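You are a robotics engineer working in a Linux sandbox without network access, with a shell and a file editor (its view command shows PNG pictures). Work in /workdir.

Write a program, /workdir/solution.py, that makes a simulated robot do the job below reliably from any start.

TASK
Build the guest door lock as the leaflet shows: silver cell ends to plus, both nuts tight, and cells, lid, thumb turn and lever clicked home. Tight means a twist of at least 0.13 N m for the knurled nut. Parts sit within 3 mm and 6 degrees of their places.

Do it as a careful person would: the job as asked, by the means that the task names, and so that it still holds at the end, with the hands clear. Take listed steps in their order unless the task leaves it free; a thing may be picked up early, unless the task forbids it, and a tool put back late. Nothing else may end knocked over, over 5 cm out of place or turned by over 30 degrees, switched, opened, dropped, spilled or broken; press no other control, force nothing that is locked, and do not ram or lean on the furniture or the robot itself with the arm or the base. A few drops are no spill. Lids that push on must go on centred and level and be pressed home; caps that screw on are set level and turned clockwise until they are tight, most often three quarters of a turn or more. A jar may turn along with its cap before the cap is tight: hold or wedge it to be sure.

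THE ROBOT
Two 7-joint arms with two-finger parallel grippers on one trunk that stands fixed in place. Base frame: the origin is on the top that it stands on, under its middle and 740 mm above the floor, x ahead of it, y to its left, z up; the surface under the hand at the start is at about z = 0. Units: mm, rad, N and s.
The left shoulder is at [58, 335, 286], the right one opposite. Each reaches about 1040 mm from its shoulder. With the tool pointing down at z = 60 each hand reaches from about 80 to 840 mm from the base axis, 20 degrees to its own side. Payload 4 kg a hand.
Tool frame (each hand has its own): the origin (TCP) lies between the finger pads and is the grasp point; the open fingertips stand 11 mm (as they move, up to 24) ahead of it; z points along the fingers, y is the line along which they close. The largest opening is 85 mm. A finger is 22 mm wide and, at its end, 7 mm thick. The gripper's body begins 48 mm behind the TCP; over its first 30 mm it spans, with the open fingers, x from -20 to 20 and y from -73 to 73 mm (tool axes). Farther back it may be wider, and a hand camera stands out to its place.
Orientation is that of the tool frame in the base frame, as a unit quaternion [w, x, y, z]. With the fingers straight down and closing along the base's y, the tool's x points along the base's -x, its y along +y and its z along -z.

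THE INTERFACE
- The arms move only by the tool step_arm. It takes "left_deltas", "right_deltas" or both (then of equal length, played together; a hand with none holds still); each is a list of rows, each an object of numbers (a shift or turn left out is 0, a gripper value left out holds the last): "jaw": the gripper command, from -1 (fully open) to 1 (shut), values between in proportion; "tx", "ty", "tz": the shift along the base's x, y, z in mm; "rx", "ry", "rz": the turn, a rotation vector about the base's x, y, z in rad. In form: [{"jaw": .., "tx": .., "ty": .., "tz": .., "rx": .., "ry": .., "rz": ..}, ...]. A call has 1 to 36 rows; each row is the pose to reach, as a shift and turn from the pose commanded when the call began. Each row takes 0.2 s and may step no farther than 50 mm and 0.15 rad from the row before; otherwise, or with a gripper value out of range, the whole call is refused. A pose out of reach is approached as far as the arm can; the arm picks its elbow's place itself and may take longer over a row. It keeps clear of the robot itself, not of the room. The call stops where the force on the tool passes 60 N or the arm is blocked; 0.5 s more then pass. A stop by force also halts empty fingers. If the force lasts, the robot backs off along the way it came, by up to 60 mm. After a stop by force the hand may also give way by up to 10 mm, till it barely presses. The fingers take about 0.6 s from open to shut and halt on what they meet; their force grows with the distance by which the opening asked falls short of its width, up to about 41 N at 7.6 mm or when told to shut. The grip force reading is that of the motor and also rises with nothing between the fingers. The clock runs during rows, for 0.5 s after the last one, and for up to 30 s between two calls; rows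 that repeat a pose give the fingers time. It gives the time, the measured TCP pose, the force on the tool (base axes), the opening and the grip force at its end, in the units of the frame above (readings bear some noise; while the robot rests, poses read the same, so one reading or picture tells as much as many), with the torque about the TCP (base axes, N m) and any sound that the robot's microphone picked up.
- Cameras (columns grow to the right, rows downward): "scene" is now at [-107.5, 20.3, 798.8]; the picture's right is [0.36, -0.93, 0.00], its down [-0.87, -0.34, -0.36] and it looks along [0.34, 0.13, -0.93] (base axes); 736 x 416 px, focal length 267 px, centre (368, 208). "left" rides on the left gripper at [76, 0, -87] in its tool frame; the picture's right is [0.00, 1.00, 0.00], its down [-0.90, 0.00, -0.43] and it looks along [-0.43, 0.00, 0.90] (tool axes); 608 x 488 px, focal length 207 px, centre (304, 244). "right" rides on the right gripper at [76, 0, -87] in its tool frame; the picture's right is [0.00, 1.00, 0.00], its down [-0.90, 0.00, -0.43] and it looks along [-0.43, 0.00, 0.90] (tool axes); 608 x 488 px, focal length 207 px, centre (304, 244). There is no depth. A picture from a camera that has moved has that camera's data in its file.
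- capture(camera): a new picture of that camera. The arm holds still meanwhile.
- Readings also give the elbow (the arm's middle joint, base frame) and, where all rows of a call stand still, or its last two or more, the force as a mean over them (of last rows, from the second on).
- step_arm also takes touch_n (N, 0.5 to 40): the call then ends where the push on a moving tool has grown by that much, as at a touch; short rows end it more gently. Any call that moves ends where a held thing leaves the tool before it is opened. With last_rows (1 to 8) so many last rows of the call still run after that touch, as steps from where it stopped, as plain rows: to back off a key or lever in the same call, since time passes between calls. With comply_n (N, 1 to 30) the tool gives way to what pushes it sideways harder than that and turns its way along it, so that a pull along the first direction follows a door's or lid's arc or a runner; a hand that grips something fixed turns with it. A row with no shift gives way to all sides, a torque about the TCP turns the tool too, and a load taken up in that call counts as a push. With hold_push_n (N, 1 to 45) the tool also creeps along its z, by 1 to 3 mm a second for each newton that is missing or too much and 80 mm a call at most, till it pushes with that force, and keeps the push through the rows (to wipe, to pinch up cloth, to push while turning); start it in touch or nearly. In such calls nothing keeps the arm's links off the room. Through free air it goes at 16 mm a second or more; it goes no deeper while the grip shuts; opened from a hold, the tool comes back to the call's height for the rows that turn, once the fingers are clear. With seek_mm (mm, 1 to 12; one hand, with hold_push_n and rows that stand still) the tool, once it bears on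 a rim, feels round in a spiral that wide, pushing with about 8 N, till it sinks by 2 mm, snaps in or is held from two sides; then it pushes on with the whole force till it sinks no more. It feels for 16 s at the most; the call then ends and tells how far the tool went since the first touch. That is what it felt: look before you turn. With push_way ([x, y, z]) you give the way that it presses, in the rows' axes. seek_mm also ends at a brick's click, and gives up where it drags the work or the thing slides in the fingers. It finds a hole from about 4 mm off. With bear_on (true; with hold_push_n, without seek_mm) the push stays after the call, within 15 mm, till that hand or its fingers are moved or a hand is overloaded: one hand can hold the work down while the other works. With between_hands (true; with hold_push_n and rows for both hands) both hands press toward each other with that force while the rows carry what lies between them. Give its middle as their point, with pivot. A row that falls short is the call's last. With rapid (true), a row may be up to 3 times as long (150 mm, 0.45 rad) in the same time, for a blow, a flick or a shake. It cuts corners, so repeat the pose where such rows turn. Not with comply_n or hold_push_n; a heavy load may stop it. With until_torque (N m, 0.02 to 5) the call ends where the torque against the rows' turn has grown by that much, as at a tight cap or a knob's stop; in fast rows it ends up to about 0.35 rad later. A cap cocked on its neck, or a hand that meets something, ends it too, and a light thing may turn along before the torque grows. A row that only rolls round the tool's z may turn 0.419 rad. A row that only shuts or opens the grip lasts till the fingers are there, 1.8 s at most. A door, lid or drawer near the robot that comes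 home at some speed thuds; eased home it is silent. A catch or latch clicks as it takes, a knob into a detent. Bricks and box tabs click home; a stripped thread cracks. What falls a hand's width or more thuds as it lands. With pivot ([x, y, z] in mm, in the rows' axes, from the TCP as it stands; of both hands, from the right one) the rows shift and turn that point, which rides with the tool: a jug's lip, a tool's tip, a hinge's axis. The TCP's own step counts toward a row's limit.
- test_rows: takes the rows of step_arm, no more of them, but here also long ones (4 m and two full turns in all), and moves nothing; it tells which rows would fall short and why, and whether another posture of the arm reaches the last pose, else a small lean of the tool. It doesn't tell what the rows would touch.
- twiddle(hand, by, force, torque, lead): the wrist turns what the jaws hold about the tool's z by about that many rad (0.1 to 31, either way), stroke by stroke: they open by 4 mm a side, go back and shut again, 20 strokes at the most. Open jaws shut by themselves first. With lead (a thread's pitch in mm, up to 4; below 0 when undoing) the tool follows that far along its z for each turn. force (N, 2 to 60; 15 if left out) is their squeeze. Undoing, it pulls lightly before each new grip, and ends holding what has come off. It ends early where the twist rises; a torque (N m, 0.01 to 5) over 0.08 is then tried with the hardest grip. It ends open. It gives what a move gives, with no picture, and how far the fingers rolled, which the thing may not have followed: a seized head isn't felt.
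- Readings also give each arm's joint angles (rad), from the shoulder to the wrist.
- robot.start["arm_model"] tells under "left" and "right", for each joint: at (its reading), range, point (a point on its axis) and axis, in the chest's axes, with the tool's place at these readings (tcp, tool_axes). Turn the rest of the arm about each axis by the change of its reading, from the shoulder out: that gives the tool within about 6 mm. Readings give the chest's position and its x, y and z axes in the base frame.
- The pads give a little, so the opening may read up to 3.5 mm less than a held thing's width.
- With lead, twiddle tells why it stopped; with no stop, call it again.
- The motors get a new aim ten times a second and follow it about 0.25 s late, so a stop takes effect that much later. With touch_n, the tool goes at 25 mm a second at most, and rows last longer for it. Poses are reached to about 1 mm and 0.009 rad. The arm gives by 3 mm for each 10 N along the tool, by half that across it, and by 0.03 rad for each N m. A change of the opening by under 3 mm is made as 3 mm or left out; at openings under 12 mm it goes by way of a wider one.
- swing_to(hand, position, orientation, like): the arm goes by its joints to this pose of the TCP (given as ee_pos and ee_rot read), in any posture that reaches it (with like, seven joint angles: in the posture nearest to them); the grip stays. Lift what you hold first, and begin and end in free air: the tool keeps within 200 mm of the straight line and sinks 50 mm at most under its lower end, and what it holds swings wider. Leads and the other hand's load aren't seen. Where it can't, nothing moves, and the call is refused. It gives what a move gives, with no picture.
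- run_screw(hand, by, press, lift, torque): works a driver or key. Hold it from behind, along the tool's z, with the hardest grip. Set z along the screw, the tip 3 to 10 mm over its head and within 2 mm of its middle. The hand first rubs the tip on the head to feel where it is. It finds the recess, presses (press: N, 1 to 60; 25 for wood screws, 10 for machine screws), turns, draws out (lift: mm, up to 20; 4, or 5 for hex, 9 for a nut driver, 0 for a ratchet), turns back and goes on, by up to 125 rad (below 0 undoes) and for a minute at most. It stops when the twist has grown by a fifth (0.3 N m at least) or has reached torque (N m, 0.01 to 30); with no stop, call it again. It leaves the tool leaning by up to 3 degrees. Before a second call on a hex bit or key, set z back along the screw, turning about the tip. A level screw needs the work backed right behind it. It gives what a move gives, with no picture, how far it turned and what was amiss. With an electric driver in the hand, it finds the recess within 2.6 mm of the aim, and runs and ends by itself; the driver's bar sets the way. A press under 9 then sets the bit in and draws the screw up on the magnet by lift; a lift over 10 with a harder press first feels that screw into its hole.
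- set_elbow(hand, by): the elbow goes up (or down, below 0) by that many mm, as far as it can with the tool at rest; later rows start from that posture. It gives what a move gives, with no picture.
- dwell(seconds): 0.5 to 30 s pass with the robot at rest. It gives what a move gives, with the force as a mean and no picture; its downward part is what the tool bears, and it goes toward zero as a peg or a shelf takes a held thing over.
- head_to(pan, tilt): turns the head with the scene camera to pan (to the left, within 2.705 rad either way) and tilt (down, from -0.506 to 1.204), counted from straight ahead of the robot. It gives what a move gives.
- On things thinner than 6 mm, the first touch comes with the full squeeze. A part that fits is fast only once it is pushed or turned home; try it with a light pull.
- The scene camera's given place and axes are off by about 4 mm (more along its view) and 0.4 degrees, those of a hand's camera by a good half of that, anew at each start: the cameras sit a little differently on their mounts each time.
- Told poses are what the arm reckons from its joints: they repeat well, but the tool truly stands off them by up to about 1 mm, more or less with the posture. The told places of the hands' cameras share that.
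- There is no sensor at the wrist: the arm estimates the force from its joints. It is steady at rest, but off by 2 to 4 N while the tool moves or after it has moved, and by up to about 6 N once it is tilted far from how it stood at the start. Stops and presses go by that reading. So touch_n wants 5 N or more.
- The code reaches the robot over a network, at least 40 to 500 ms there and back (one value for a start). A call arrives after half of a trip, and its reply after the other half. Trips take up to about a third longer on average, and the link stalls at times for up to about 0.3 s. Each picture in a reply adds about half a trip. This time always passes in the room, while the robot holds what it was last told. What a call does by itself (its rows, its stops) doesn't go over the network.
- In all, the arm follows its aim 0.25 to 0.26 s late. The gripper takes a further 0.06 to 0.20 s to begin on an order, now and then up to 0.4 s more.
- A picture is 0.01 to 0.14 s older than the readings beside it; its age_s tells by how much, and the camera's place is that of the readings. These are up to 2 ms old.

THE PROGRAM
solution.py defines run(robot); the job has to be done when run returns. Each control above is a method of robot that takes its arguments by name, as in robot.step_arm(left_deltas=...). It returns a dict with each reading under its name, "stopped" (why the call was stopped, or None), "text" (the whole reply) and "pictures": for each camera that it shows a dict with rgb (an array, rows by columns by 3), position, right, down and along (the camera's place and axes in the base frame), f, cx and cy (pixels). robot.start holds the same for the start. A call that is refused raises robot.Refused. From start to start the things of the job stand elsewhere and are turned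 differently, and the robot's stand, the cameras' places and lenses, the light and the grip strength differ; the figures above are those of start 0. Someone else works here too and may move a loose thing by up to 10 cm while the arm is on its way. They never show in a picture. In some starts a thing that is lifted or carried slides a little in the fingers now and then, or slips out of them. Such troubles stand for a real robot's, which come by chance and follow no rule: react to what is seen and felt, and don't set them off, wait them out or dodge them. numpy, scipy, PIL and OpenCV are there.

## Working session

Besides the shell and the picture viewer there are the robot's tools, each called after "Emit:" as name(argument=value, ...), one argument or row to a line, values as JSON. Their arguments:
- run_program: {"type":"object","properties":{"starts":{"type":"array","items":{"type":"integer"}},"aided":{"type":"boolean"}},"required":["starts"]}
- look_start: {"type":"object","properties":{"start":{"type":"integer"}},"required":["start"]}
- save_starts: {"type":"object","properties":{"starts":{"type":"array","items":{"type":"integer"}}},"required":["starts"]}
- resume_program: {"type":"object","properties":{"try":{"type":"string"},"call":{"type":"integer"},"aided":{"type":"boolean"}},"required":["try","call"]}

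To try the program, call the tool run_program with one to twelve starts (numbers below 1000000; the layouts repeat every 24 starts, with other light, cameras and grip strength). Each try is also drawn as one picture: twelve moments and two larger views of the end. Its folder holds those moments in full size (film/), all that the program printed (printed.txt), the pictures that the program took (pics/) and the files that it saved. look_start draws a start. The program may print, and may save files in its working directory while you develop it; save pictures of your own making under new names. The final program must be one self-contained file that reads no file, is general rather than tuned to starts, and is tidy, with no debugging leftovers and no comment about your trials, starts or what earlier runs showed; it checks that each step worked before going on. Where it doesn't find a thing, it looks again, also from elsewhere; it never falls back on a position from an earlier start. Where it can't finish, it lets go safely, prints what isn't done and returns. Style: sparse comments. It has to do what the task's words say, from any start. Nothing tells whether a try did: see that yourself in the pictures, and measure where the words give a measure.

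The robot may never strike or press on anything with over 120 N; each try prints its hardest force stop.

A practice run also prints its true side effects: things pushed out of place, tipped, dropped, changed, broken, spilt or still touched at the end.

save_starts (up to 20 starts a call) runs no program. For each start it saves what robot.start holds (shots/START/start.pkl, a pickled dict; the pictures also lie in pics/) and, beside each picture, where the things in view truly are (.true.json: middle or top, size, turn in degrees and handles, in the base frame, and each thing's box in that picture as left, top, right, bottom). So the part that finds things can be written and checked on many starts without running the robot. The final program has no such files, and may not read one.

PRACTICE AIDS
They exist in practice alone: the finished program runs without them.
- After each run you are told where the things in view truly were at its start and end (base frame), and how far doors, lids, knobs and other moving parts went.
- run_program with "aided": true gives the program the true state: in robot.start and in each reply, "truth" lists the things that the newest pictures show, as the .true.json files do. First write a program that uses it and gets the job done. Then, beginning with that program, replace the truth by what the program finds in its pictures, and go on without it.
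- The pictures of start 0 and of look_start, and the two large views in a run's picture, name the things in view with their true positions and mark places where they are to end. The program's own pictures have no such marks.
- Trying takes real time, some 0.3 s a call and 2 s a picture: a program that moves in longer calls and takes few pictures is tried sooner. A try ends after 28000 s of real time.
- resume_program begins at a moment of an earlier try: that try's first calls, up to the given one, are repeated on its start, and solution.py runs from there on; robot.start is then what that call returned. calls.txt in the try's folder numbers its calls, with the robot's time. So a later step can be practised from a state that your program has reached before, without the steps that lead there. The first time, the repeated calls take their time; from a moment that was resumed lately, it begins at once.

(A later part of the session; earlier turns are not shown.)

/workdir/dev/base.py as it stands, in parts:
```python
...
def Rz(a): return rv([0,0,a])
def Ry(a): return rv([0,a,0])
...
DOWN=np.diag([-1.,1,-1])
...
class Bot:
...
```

View /tmp/a.png

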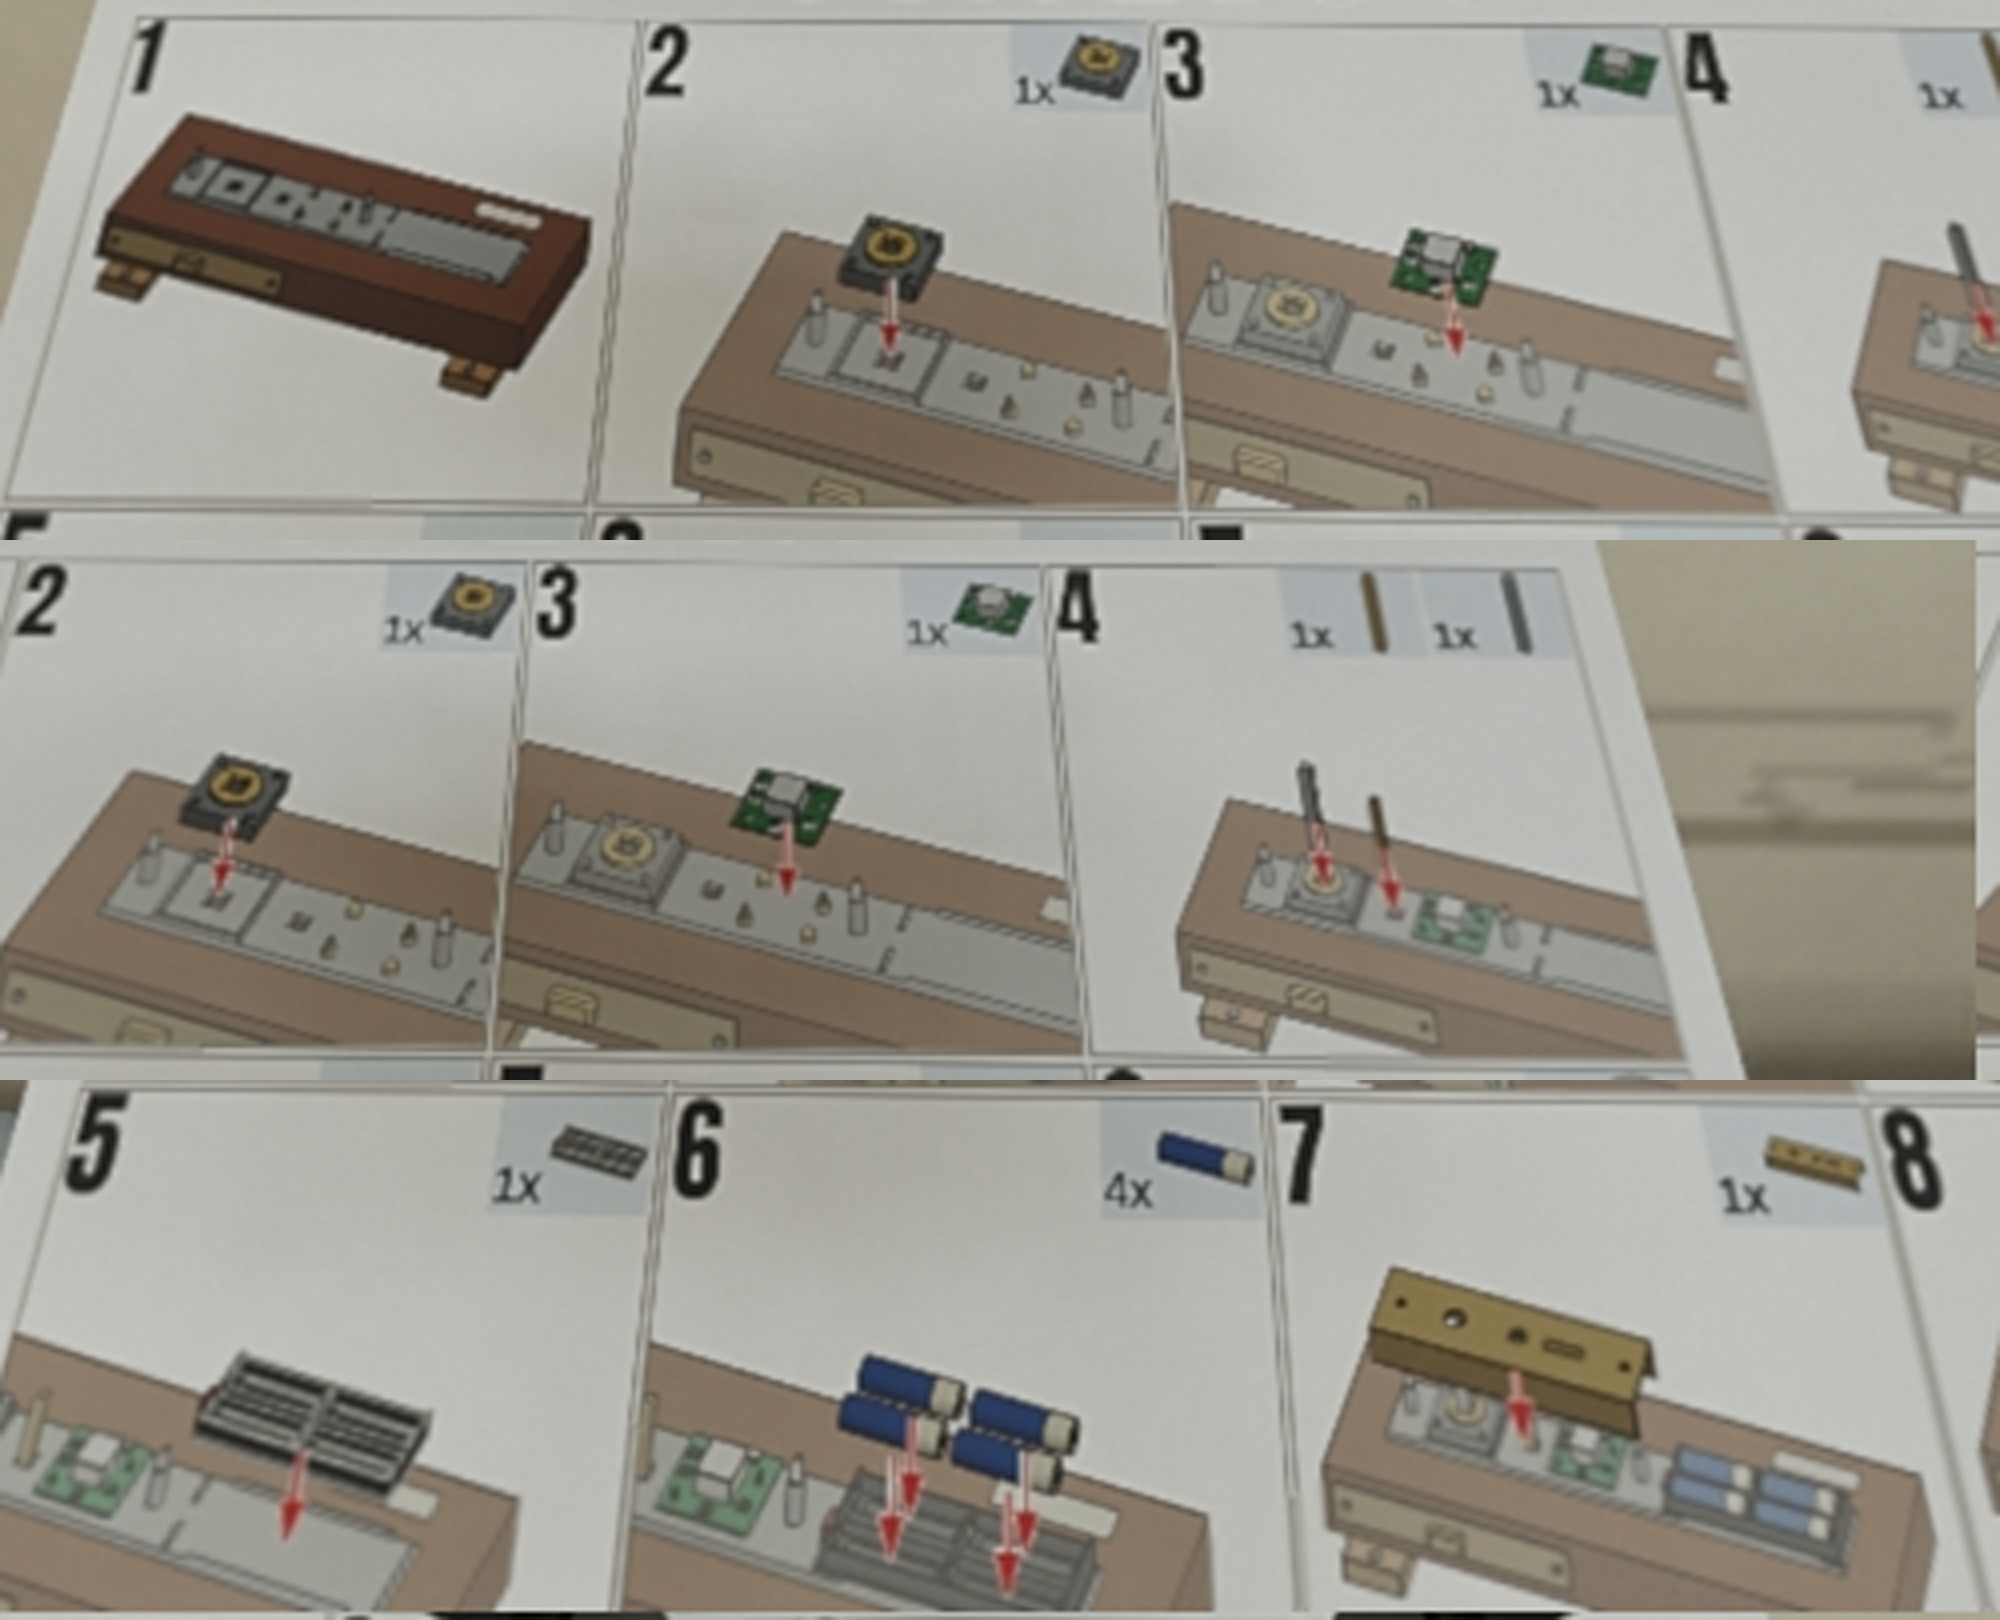

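View /tmp/b.png

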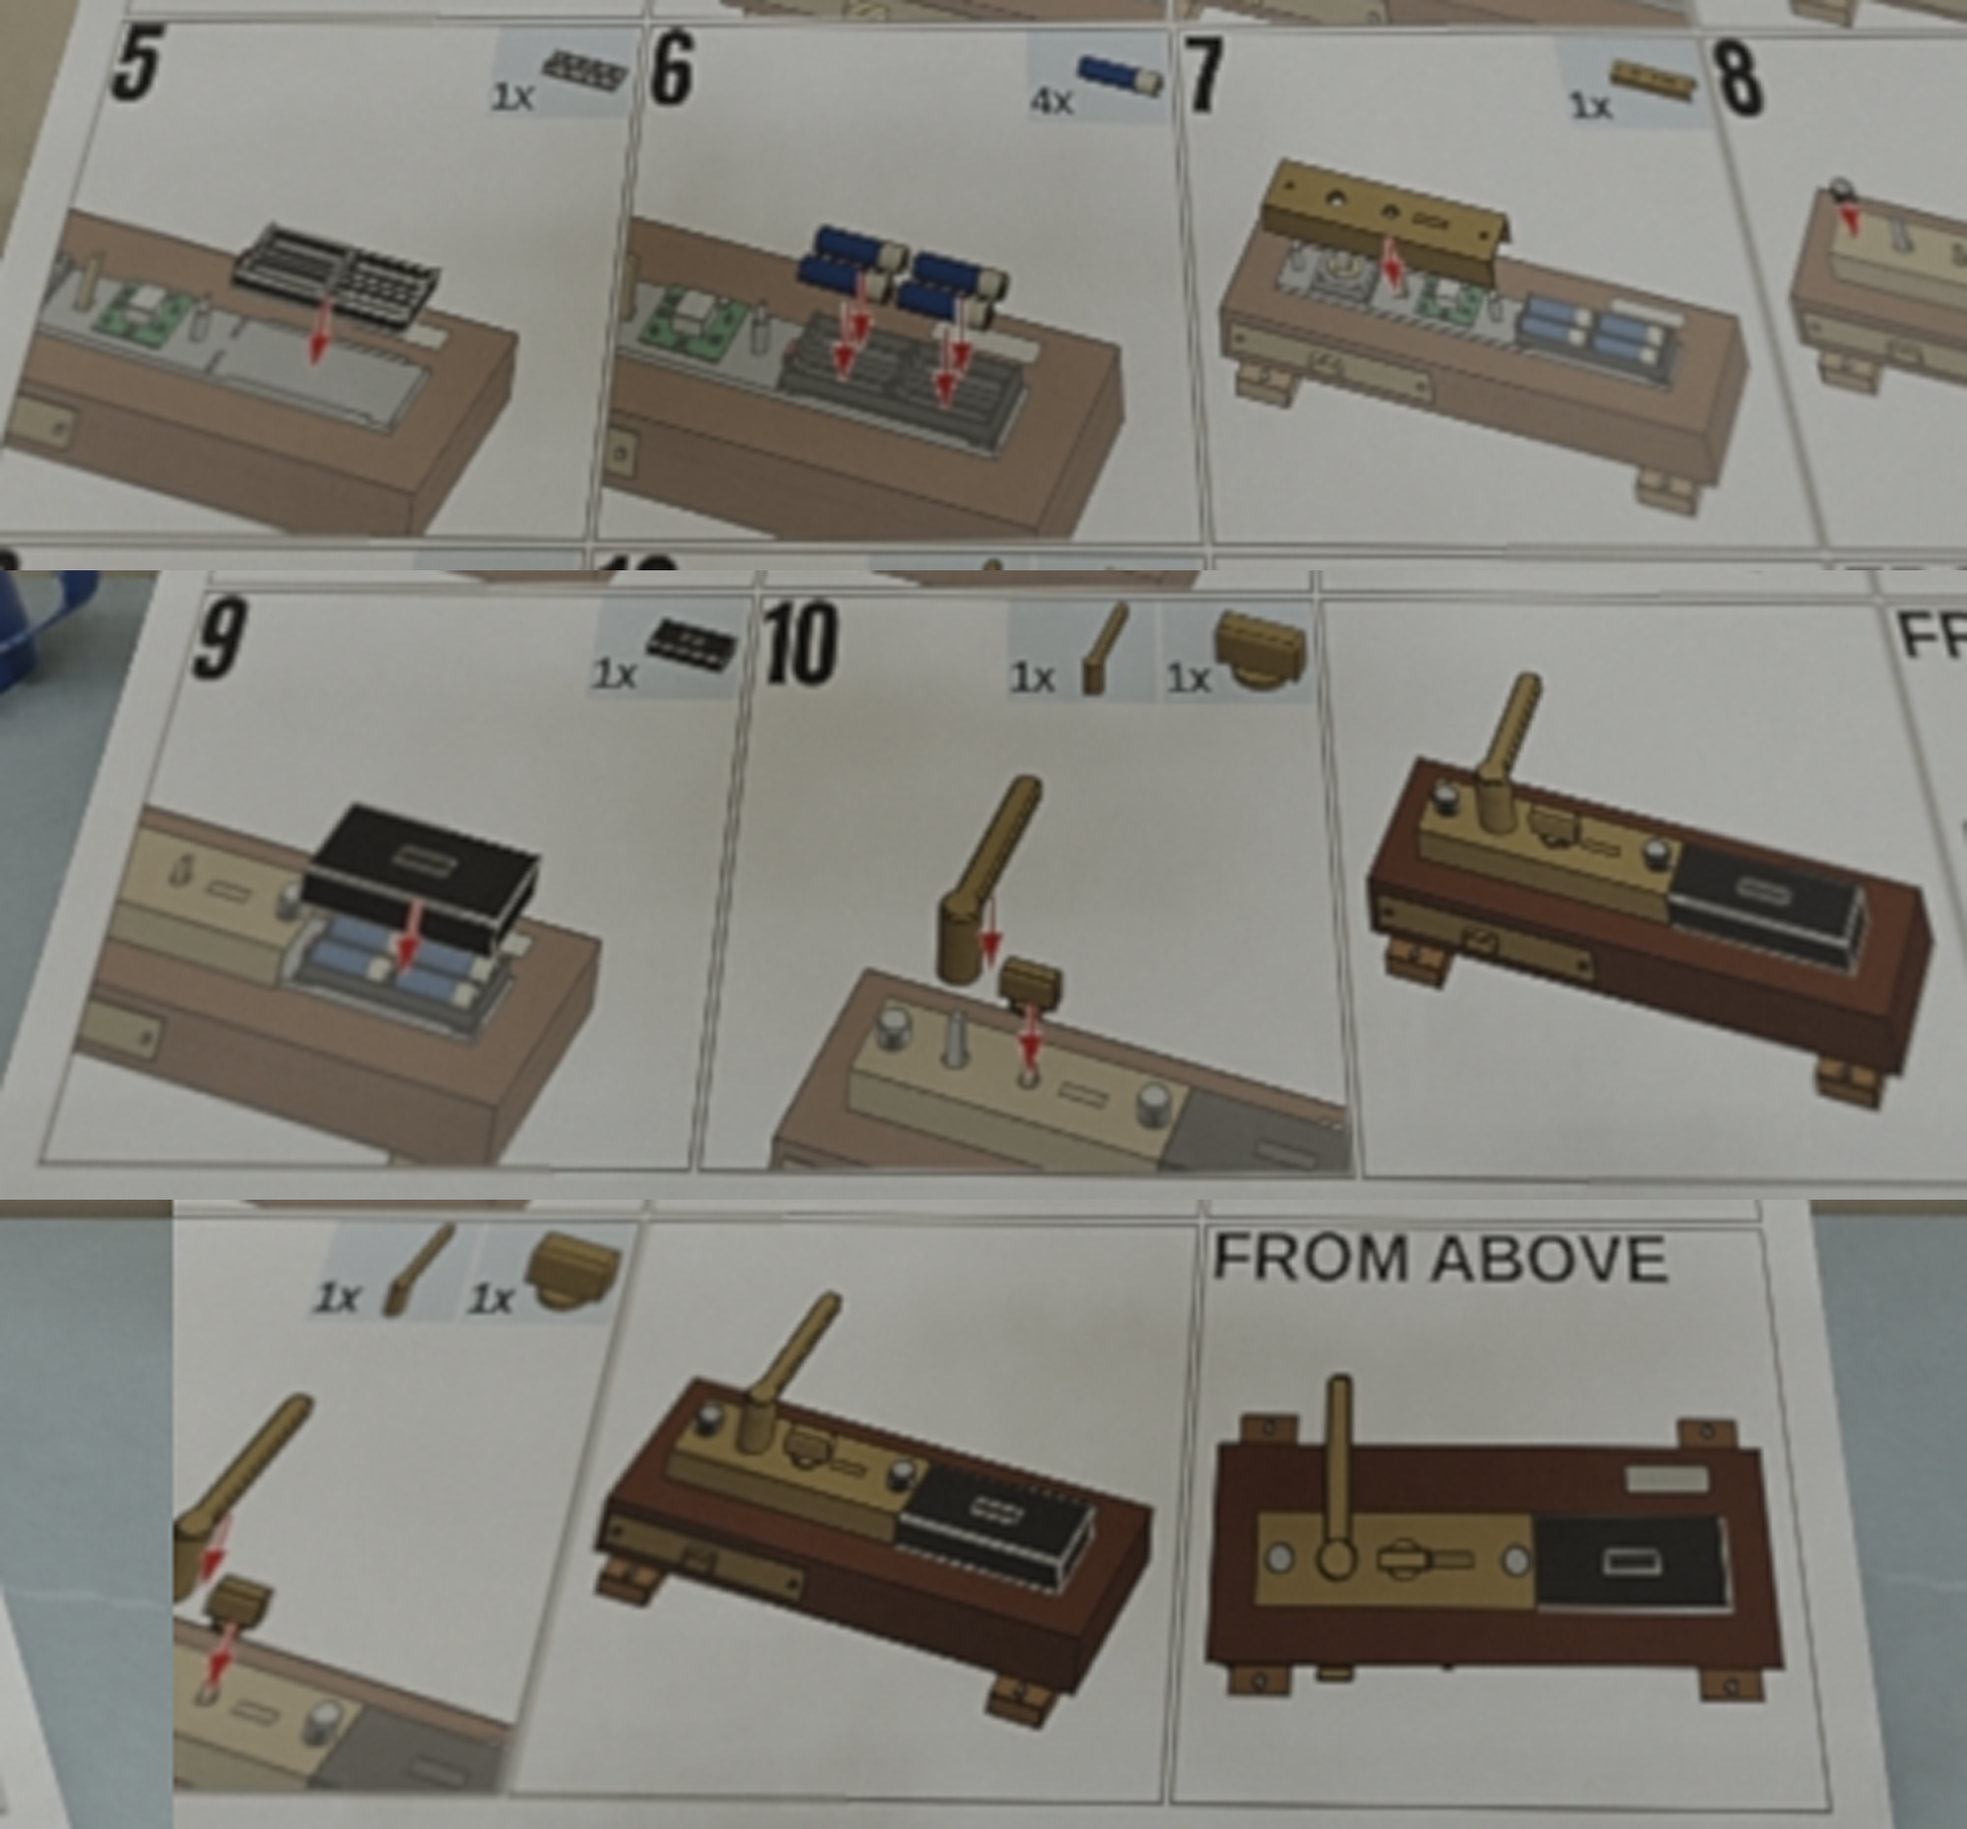

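```bash
cd /workdir; cat > dev/lay.py <<'EOF'
import numpy as np, cv2, json, glob, collections
T=collections.defaultdict(list)
for s in range(12):
    seen={}
    for c in('scene','left','right'):
        for t in json.load(open(f'shots/{s}/pics/000_{c}.true.json'))['things']:
            seen[(t['name'],tuple(t['centre']))]=t
    for t in seen.values(): T[t['name']].append((s,t))
for n,l in T.items():
    print(n,l[0][1]['size'],set(k for _,t in l for k in t))
    print('   ',' | '.join(f"{s}: {t['centre'][0]:.0f},{t['centre'][1]:.0f},{t['centre'][2]:.0f} y{t['yaw']:.0f}"+(f" t{t['tilt']}" if t['tilt'] else '') for s,t in l))
ims=[cv2.imread(f'shots/{s}/pics/000_scene.png') for s in range(12)]
cv2.imwrite('/tmp/m.png',np.vstack([np.hstack(ims[k*3:k*3+3]) for k in range(4)]))
EOF
python3 dev/lay.py
```

```text
spring cassette [40.0, 40.0, 14.0] {'size', 'tilt', 'box', 'centre', 'name', 'foot_top_z', 'yaw'}
    0: 413,304,7 y92 | 1: 523,439,7 y115 | 2: 101,26,7 y34 | 3: 240,318,7 y-74 | 4: 366,36,7 y160 | 5: 312,87,7 y-97 | 6: 483,170,7 y175 | 7: 238,256,7 y-148 | 8: 407,-234,7 y34 | 9: 291,102,7 y-91 | 10: 541,-222,7 y-151 | 11: 296,24,7 y135
lock circuit board [44.0, 42.0, 13.0] {'size', 'tilt', 'box', 'centre', 'name', 'foot_top_z', 'yaw'}
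    0: 112,153,7 y43 | 1: 365,254,7 y-96 | 2: 422,-364,7 y130 | 3: 483,406,7 y127 | 4: 234,216,7 y-11 | 5: 399,-124,7 y106 | 6: 206,188,7 y-110 | 7: 437,79,7 y108 | 8: 443,-96,7 y102 | 9: 363,106,7 y-89 | 10: 488,-329,7 y44 | 11: 499,-158,7 y-52
square spindle [8.0, 8.0, 70.0] {'size', 'tilt', 'box', 'centre', 'name', 'foot_top_z', 'yaw'}
    0: 477,405,41 y-93 | 1: 499,260,41 y-70 | 2: 475,-25,41 y-73 | 3: 492,289,41 y-83 | 4: 416,288,41 y-88 | 5: 401,188,41 y-84 | 6: 529,101,41 y-86 | 7: 408,252,41 y-76 | 8: 318,65,41 y-96 | 9: 445,203,41 y-92 | 10: 454,4,41 y-80 | 11: 485,93,41 y-95
brass tailpiece [6.0, 6.0, 56.0] {'size', 'tilt', 'box', 'centre', 'name', 'foot_top_z', 'yaw'}
    0: 474,355,34 y-93 | 1: 516,213,34 y-70 | 2: 490,-72,34 y-73 | 3: 499,239,34 y-83 | 4: 418,238,34 y-88 | 5: 407,139,34 y-84 | 6: 533,51,34 y-86 | 7: 420,203,34 y-76 | 8: 313,15,34 y-96 | 9: 443,153,34 y-92 | 10: 463,-45,34 y-80 | 11: 481,43,34 y-95
cell holder [118.0, 44.0, 14.0] {'size', 'tilt', 'box', 'centre', 'name', 'foot_top_z', 'yaw'}
    0: 216,415,7 y88 | 1: 244,294,7 y29 | 2: 250,-129,7 y4 | 3: 180,50,7 y-55 | 4: 251,308,7 y178 | 5: 53,176,7 y-85 | 6: 421,-187,7 y-14 | 7: 272,152,7 y52 | 8: 199,60,7 y11 | 9: 163,208,7 y-131 | 10: 347,-31,7 y24 | 11: 520,266,7 y-72
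lock cover [183.0, 56.0, 26.0] {'size', 'tilt', 'box', 'centre', 'name', 'foot_top_z', 'yaw'}
    0: 484,9,13 y59 | 1: 385,-369,13 y69 | 2: 359,-614,13 y-10 | 3: 492,-5,13 y85 | 4: 310,-232,13 y0 | 5: 299,-471,13 y0 | 6: 292,-473,13 y5 | 7: 297,-342,13 y-6 | 8: 268,-524,13 y-3 | 9: 299,-449,13 y8 | 10: 401,-649,13 y-119 | 11: 288,-499,13 y-22
lock cell [50.0, 14.0, 14.0] {'size', 'tilt', 'box', 'centre', 'name', 'foot_top_z', 'yaw'}
    0: 279,596,7 y92 | 0: 381,404,7 y-149 | 0: 147,290,7 y30 | 0: 231,278,7 y-139 | 1: 335,475,7 y-3 t60 | 1: 322,152,7 y18 | 1: 366,331,7 y101 | 2: 518,77,7 y-29 | 2: 479,-271,7 y60 | 2: 387,-45,7 y-69 | 2: 466,142,7 y-60 | 3: 359,177,7 y162 | 3: 227,448,7 y-34 | 3: 293,210,7 y-121 | 3: 423,204,7 y-79 | 4: 505,471,7 y67 | 4: 340,250,7 y87 | 4: 233,482,16 y52 | 5: 303,221,16 y132 | 5: 473,295,7 y165 | 5: 166,222,7 y9 | 5: 381,321,7 y-70 | 6: 323,-42,7 y-21 | 6: 345,195,7 y-11 | 6: 333,59,7 y48 t60 | 6: 119,103,7 y-121 | 7: 307,269,7 y-83 | 7: 112,121,7 y169 | 7: 311,420,7 y-117 | 7: 238,425,7 y135 | 8: 70,-160,7 y101 | 8: 337,241,7 y154 | 8: 445,128,7 y47 | 8: 170,230,7 y-84 | 9: 355,174,7 y-64 | 9: 513,364,7 y111 | 9: 461,309,7 y72 | 9: 552,317,7 y86 | 10: 170,-103,7 y-2 | 10: 394,-132,7 y-62 | 10: 510,90,7 y1 | 10: 95,88,7 y20 | 11: 278,141,16 y-164 | 11: 398,71,7 y-38 | 11: 154,-63,7 y-86 | 11: 408,-178,7 y-18
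knurled nut [18.0, 18.0, 14.0] {'size', 'tilt', 'box', 'centre', 'name', 'foot_top_z', 'yaw'}
    0: 596,-234,7 y86 | 1: 133,-299,7 y158 | 1: 358,-540,7 y118 | 2: 578,-660,7 y123 | 2: 263,-702,7 y75 | 3: 430,-553,7 y45 | 3: 168,-491,7 y66 | 4: 359,-287,7 y-101 | 4: 184,-408,7 y83 | 5: 552,-526,7 y116 | 5: 357,-339,7 y47 | 6: 552,-570,7 y179 | 6: 392,-730,7 y86 | 7: 559,-538,7 y38 | 7: 23,-141,7 y-174 | 8: 37,-425,7 y174 | 8: 402,-451,7 y85 | 10: 283,-650,7 y-109 | 10: 422,-498,7 y-44 | 11: 260,-753,7 y128 | 11: 428,-722,7 y0
battery lid [126.0, 56.0, 26.0] {'size', 'tilt', 'box', 'centre', 'name', 'foot_top_z', 'yaw'}
    0: 308,-367,13 y-104 | 1: 258,-543,13 y111 | 2: 221,-834,13 y142 | 3: 118,-173,13 y116 | 4: 264,-369,13 y-114 | 5: 227,-598,13 y-5 | 6: 192,-704,13 y29 | 7: 287,-471,13 y16 | 8: 62,-659,13 y-117 | 9: 111,-173,13 y-89 | 10: 144,-584,13 y-50 | 11: 101,-620,13 y-162
thumb turn [34.0, 24.0, 22.0] {'size', 'tilt', 'box', 'centre', 'name', 'foot_top_z', 'yaw'}
    0: 370,-205,11 y7 | 1: 421,-187,11 y164 | 2: 434,-719,11 y86 | 3: 384,-497,11 y-145 | 4: 320,-484,11 y-37 | 5: 415,-602,11 y111 | 8: 161,-763,11 y127 | 9: 479,-654,11 y41 | 10: 280,-837,11 y9 | 11: 461,-652,11 y45
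door lever [26.0, 128.0, 46.0] {'size', 'tilt', 'box', 'centre', 'name', 'foot_top_z', 'yaw'}
    0: 115,-152,11 y-108 t90 | 1: 497,37,11 y71 t90 | 2: 121,-537,11 y-73 t90 | 3: 412,-292,18 y107 t88 | 4: 457,-298,18 y-170 t90 | 5: 470,-237,11 y-58 t90 | 6: 519,-426,16 y-54 t90 | 7: 352,-86,11 y-118 t90 | 8: 389,-733,11 y146 t90 | 9: 424,-103,11 y-115 t90 | 10: 588,-609,17 y-43 t91 | 11: 316,-646,11 y-91 t90
leaflet [420.0, 193.0, 265.0] {'size', 'tilt', 'box', 'centre', 'name', 'foot_top_z', 'yaw'}
    0: 673,87,133 y-90 | 4: 615,72,133 y-103 | 9: 669,-24,133 y-98 | 11: 692,-164,133 y-83
lever rest [40.0, 134.0, 40.0] {'size', 'tilt', 'box', 'centre', 'name', 'foot_top_z', 'yaw'}
    0: 495,-200,20 y180 | 6: 505,-447,20 y-155 | 8: 445,-550,20 y-180
cell rest [40.0, 132.0, 9.0] {'size', 'tilt', 'box', 'centre', 'name', 'foot_top_z', 'yaw'}
    1: 333,433,5 y-109 | 3: 340,385,5 y-90 | 9: 340,285,5 y-90
oil can [186.0, 78.0, 186.0] {'size', 'tilt', 'box', 'centre', 'name', 'foot_top_z', 'handles', 'yaw'}
    1: 710,450,93 y-70 | 4: 660,500,93 y-70 | 7: 660,400,93 y-70
spindle block [150.0, 40.0, 26.0] {'size', 'tilt', 'box', 'centre', 'name', 'foot_top_z', 'yaw'}
    2: 490,-72,13 y-73 | 5: 407,139,13 y-84 | 6: 533,51,13 y-86 | 7: 420,203,13 y-76 | 9: 443,153,13 y-92 | 10: 463,-45,13 y-80
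```

View /tmp/m.png

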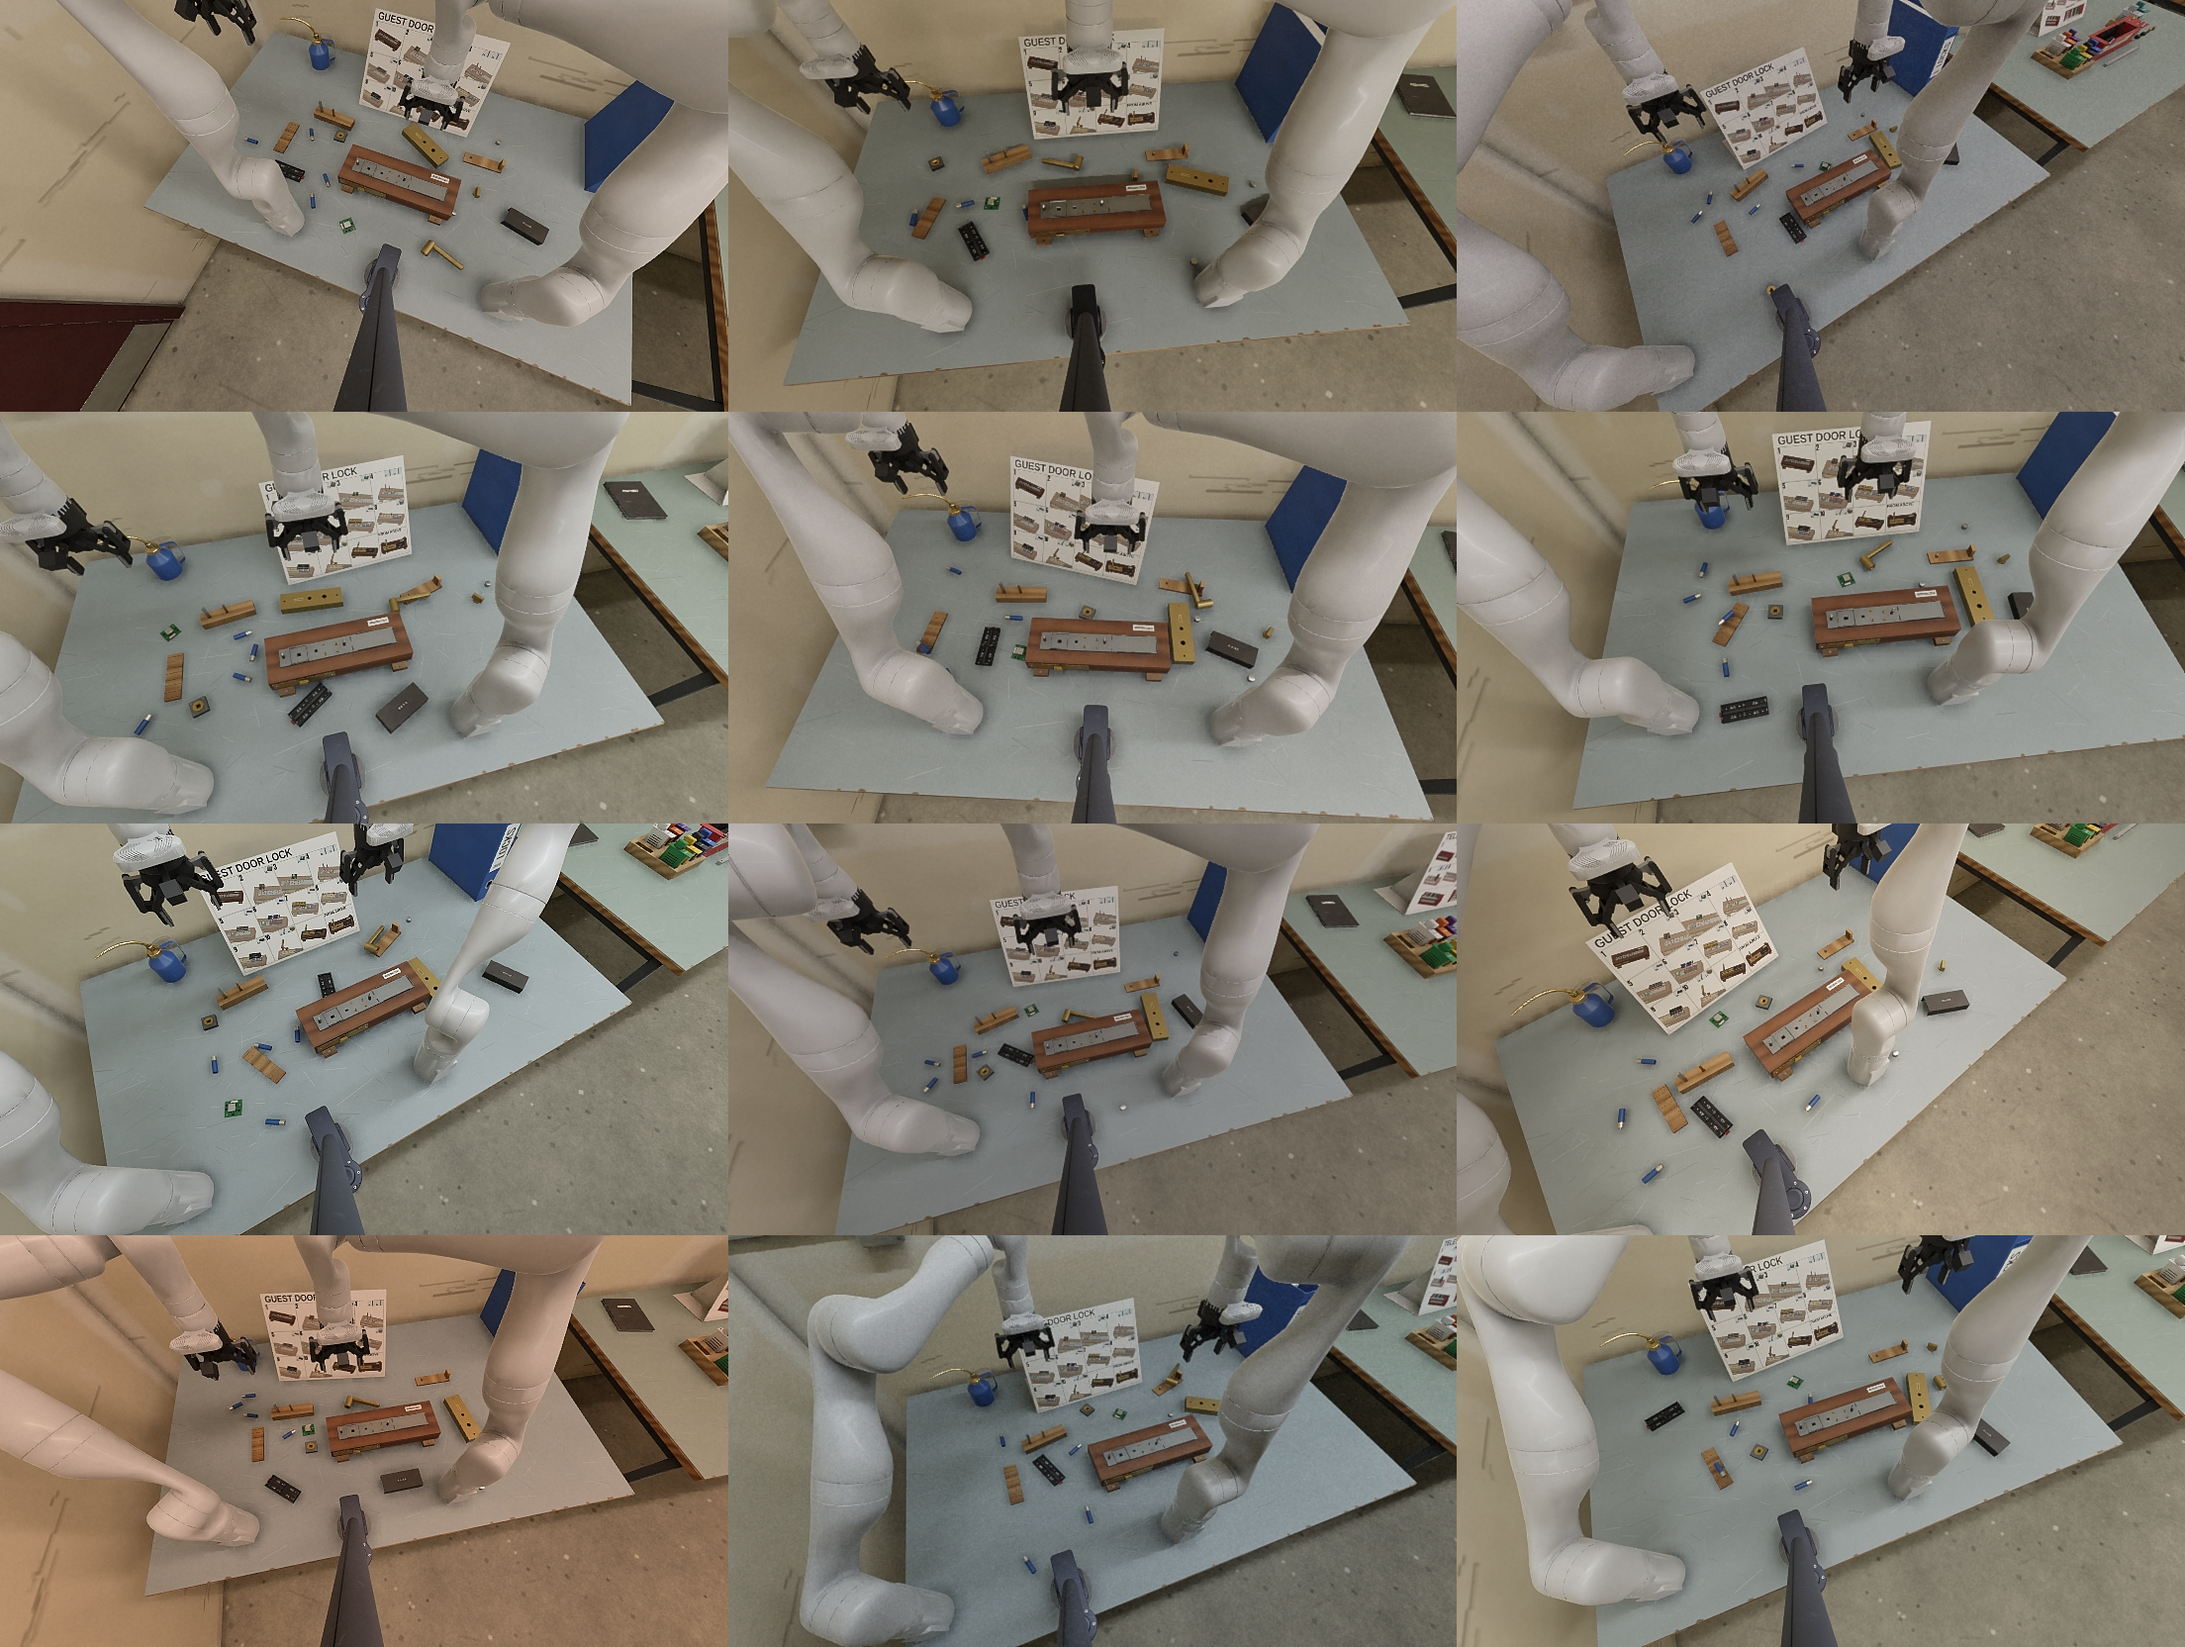

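```bash
cd /workdir; cat dev/base.py > solution.py; cat >> solution.py <<'EOF'
def run(robot):
    b=Bot(robot); log=[]
    def snap(h,tag):
        r=robot.capture(camera=h); p=r['pictures'][h]
        log.append(dict(tag=tag,h=h,pic=p,pos=r[h+'_ee_pos'],rot=r[h+'_ee_rot'],q=r[h+'_joint angles'],truth=r.get('truth')))
    def go(h,p,psi,tilt=0):
        while abs(psi-yaw[h])>2.0:
            yaw[h]+=np.sign(psi-yaw[h])*1.9; b.go(h,None,Rz(yaw[h])@DOWN)
        yaw[h]=psi; b.go(h,p,Rz(psi)@DOWN@Ry(tilt))
    yaw={'left':0,'right':0}
    def around(h,tag,c,z,psis,off=45):
        for i,psi in enumerate(psis):
            t=(Rz(psi)@DOWN)[:,0]
            p=np.array([c[0],c[1],z])-t*off
            if i==0: go(h,[b.p[h][0],b.p[h][1],160],yaw[h]); go(h,[p[0],p[1],160],psi)
            go(h,p,psi); snap(h,tag)
    A=[0,-1.57,-3.14,-4.6]; B=A[::-1]
    around('right','door',(285,0),200,A,40)
    around('right','door',(275,100),115,B)
    around('right','door',(285,0),115,A)
    around('right','door',(295,-100),115,B)
    around('right','cover',(484,9),95,[0,-1.57,-3.14],30)
    around('right','thumb',(370,-205),95,B)
    around('right','rest',(495,-200),75,A)
    around('right','nut',(596,-234),70,[-3.14,-1.57])
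    around('right','lid',(308,-367),60,A)
    around('right','lever',(115,-152),60,[-3.14,-1.57],30)
    go('right',[b.p['right'][0],b.p['right'][1],200],yaw['right']); go('right',[350,-350,250],-1.57)
    around('left','cassette',(413,304),95,A)
    around('left','spindle',(476,380),110,B)
    around('left','holder',(216,415),50,[-1.57,-3.14,-4.6])
    around('left','cell',(279,596),45,B)
    around('left','cellrest',(340,485),50,A)
    around('left','board',(112,153),45,[-4.0,-3.14,-2.2],60)
    pickle.dump(log,open('log.pkl','wb'))
EOF
```

```text
(no output)
```

Emit:
run_program(
  starts=[0],
  aided=true,
)

```text
start 0: the program crashed; ended at 3 s after 4 calls; force stops 0; side effects: none; picture: runs/004_start0/film.png
truly, at the start (base frame, mm): spring cassette middle [413.0, 304.0, 7.0], turned 92.0 degrees; lock circuit board middle [112.0, 153.0, 7.0], turned 43.0 degrees; square spindle middle [477.0, 405.0, 41.0], turned -93.0 degrees; brass tailpiece middle [474.0, 355.0, 34.0], turned -93.0 degrees; cell holder middle [216.0, 415.0, 7.0], turned 88.0 degrees; lock cover middle [484.0, 9.0, 13.0], turned 59.0 degrees; lock cell middle [279.0, 596.0, 7.0], turned 92.0 degrees; lock cell middle [381.0, 404.0, 7.0], turned -149.0 degrees; lock cell middle [147.0, 290.0, 7.0], turned 30.0 degrees; lock cell middle [231.0, 278.0, 7.0], turned -139.0 degrees; knurled nut middle [596.0, -234.0, 7.0], turned 86.0 degrees; battery lid middle [308.0, -367.0, 13.0], turned -104.0 degrees; thumb turn middle [370.0, -205.0, 11.0], turned 7.0 degrees; door lever middle [115.0, -152.0, 11.0], turned -108.0 degrees; leaflet middle [673.0, 87.0, 133.0], turned -90.0 degrees; lever rest middle [495.0, -200.0, 20.0], turned 180.0 degrees
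truly, at the end (base frame, mm): spring cassette middle [413.0, 304.0, 7.0], turned 92.0 degrees; lock circuit board middle [112.0, 153.0, 7.0], turned 43.0 degrees; square spindle middle [477.0, 405.0, 41.0], turned -93.0 degrees; brass tailpiece middle [474.0, 355.0, 34.0], turned -93.0 degrees; cell holder middle [216.0, 415.0, 7.0], turned 88.0 degrees; lock cover middle [484.0, 9.0, 13.0], turned 59.0 degrees; lock cell middle [279.0, 596.0, 7.0], turned 92.0 degrees; lock cell middle [381.0, 404.0, 7.0], turned -149.0 degrees; lock cell middle [147.0, 290.0, 7.0], turned 30.0 degrees; lock cell middle [231.0, 278.0, 7.0], turned -139.0 degrees; knurled nut middle [596.0, -234.0, 7.0], turned 86.0 degrees; battery lid middle [308.0, -367.0, 13.0], turned -104.0 degrees; thumb turn middle [370.0, -205.0, 11.0], turned 7.0 degrees; door lever middle [115.0, -152.0, 11.0], turned -108.0 degrees; lever rest middle [495.0, -200.0, 20.0], turned 180.0 degrees; leaflet middle [673.0, 87.0, 133.0], turned -90.0 degrees
Traceback (most recent call last):
  File "solution.py", line 51, in run
    around('right','door',(285,0),200,A,40)
    ~~~~~~^^^^^^^^^^^^^^^^^^^^^^^^^^^^^^^^^
  File "solution.py", line 49, in around
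    go(h,p,psi); snap(h,tag)
                 ~~~~^^^^^^^
  File "solution.py", line 38, in snap
    log.append(dict(tag=tag,h=h,pic=p,pos=r[h+'_ee_pos'],rot=r[h+'_ee_rot'],q=r[h+'_joint angles'],truth=r.get('truth')))
                                          ~^^^^^^^^^^^^^
KeyError: 'right_ee_pos'
```

```bash
ls /workdir/runs
```

```text
002_start1
003_start0
004_start0
```

```bash
cd /workdir; sed -i "s/pos=r\[h+'_ee_pos'\],rot=r\[h+'_ee_rot'\],q=r\[h+'_joint angles'\]/pos=b.last[h+'_ee_pos'],rot=b.last[h+'_ee_rot'],q=b.last[h+'_joint angles'],keys=list(r)/" solution.py
```

```text
(no output)
```

Emit:
run_program(
  starts=[0],
  aided=true,
)

```text
start 0: the program ran to its end; ended at 201 s after 148 calls; force stops 0; side effects: none; picture: runs/005_start0/film.png
truly, at the start (base frame, mm): spring cassette middle [413.0, 304.0, 7.0], turned 92.0 degrees; lock circuit board middle [112.0, 153.0, 7.0], turned 43.0 degrees; square spindle middle [477.0, 405.0, 41.0], turned -93.0 degrees; brass tailpiece middle [474.0, 355.0, 34.0], turned -93.0 degrees; cell holder middle [216.0, 415.0, 7.0], turned 88.0 degrees; lock cover middle [484.0, 9.0, 13.0], turned 59.0 degrees; lock cell middle [279.0, 596.0, 7.0], turned 92.0 degrees; lock cell middle [381.0, 404.0, 7.0], turned -149.0 degrees; lock cell middle [147.0, 290.0, 7.0], turned 30.0 degrees; lock cell middle [231.0, 278.0, 7.0], turned -139.0 degrees; knurled nut middle [596.0, -234.0, 7.0], turned 86.0 degrees; battery lid middle [308.0, -367.0, 13.0], turned -104.0 degrees; thumb turn middle [370.0, -205.0, 11.0], turned 7.0 degrees; door lever middle [115.0, -152.0, 11.0], turned -108.0 degrees; leaflet middle [673.0, 87.0, 133.0], turned -90.0 degrees; lever rest middle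 [495.0, -200.0, 20.0], turned 180.0 degrees
truly, at the end (base frame, mm): spring cassette middle [413.0, 304.0, 7.0], turned 92.0 degrees; lock circuit board middle [112.0, 153.0, 7.0], turned 43.0 degrees; square spindle middle [477.0, 405.0, 41.0], turned -93.0 degrees; brass tailpiece middle [474.0, 355.0, 34.0], turned -93.0 degrees; cell holder middle [216.0, 415.0, 7.0], turned 88.0 degrees; lock cover middle [484.0, 9.0, 13.0], turned 59.0 degrees; lock cell middle [308.0, 426.0, 7.0], turned -175.0 degrees; lock cell middle [147.0, 290.0, 7.0], turned 30.0 degrees; lock cell middle [231.0, 278.0, 7.0], turned -139.0 degrees; knurled nut middle [274.0, -149.0, 7.0], turned 15.0 degrees; knurled nut middle [596.0, -234.0, 7.0], turned 86.0 degrees; battery lid middle [308.0, -367.0, 13.0], turned -104.0 degrees; thumb turn middle [370.0, -205.0, 11.0], turned 7.0 degrees; door lever middle [115.0, -152.0, 11.0], turned -108.0 degrees; cell rest middle [340.0, 485.0, 5.0], turned -90.0 degrees; spindle block middle [474.0, 355.0, 13.0], turned -93.0 degrees
STOP right None 12.316953902856534
STOP right None 64.50333023019654
STOP right None 76.48503941078533
STOP left None 108.20001902581011
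STOP left None 119.80279904177844
STOP left None 121.01006729705917
STOP left None 216.6088664522572
STOP left None 244.64166461435252
STOP left None 286.68695684093785
STOP left None 313.4817739439212
```

```bash
ls /workdir/runs
```

```text
002_start1
003_start0
004_start0
005_start0
```

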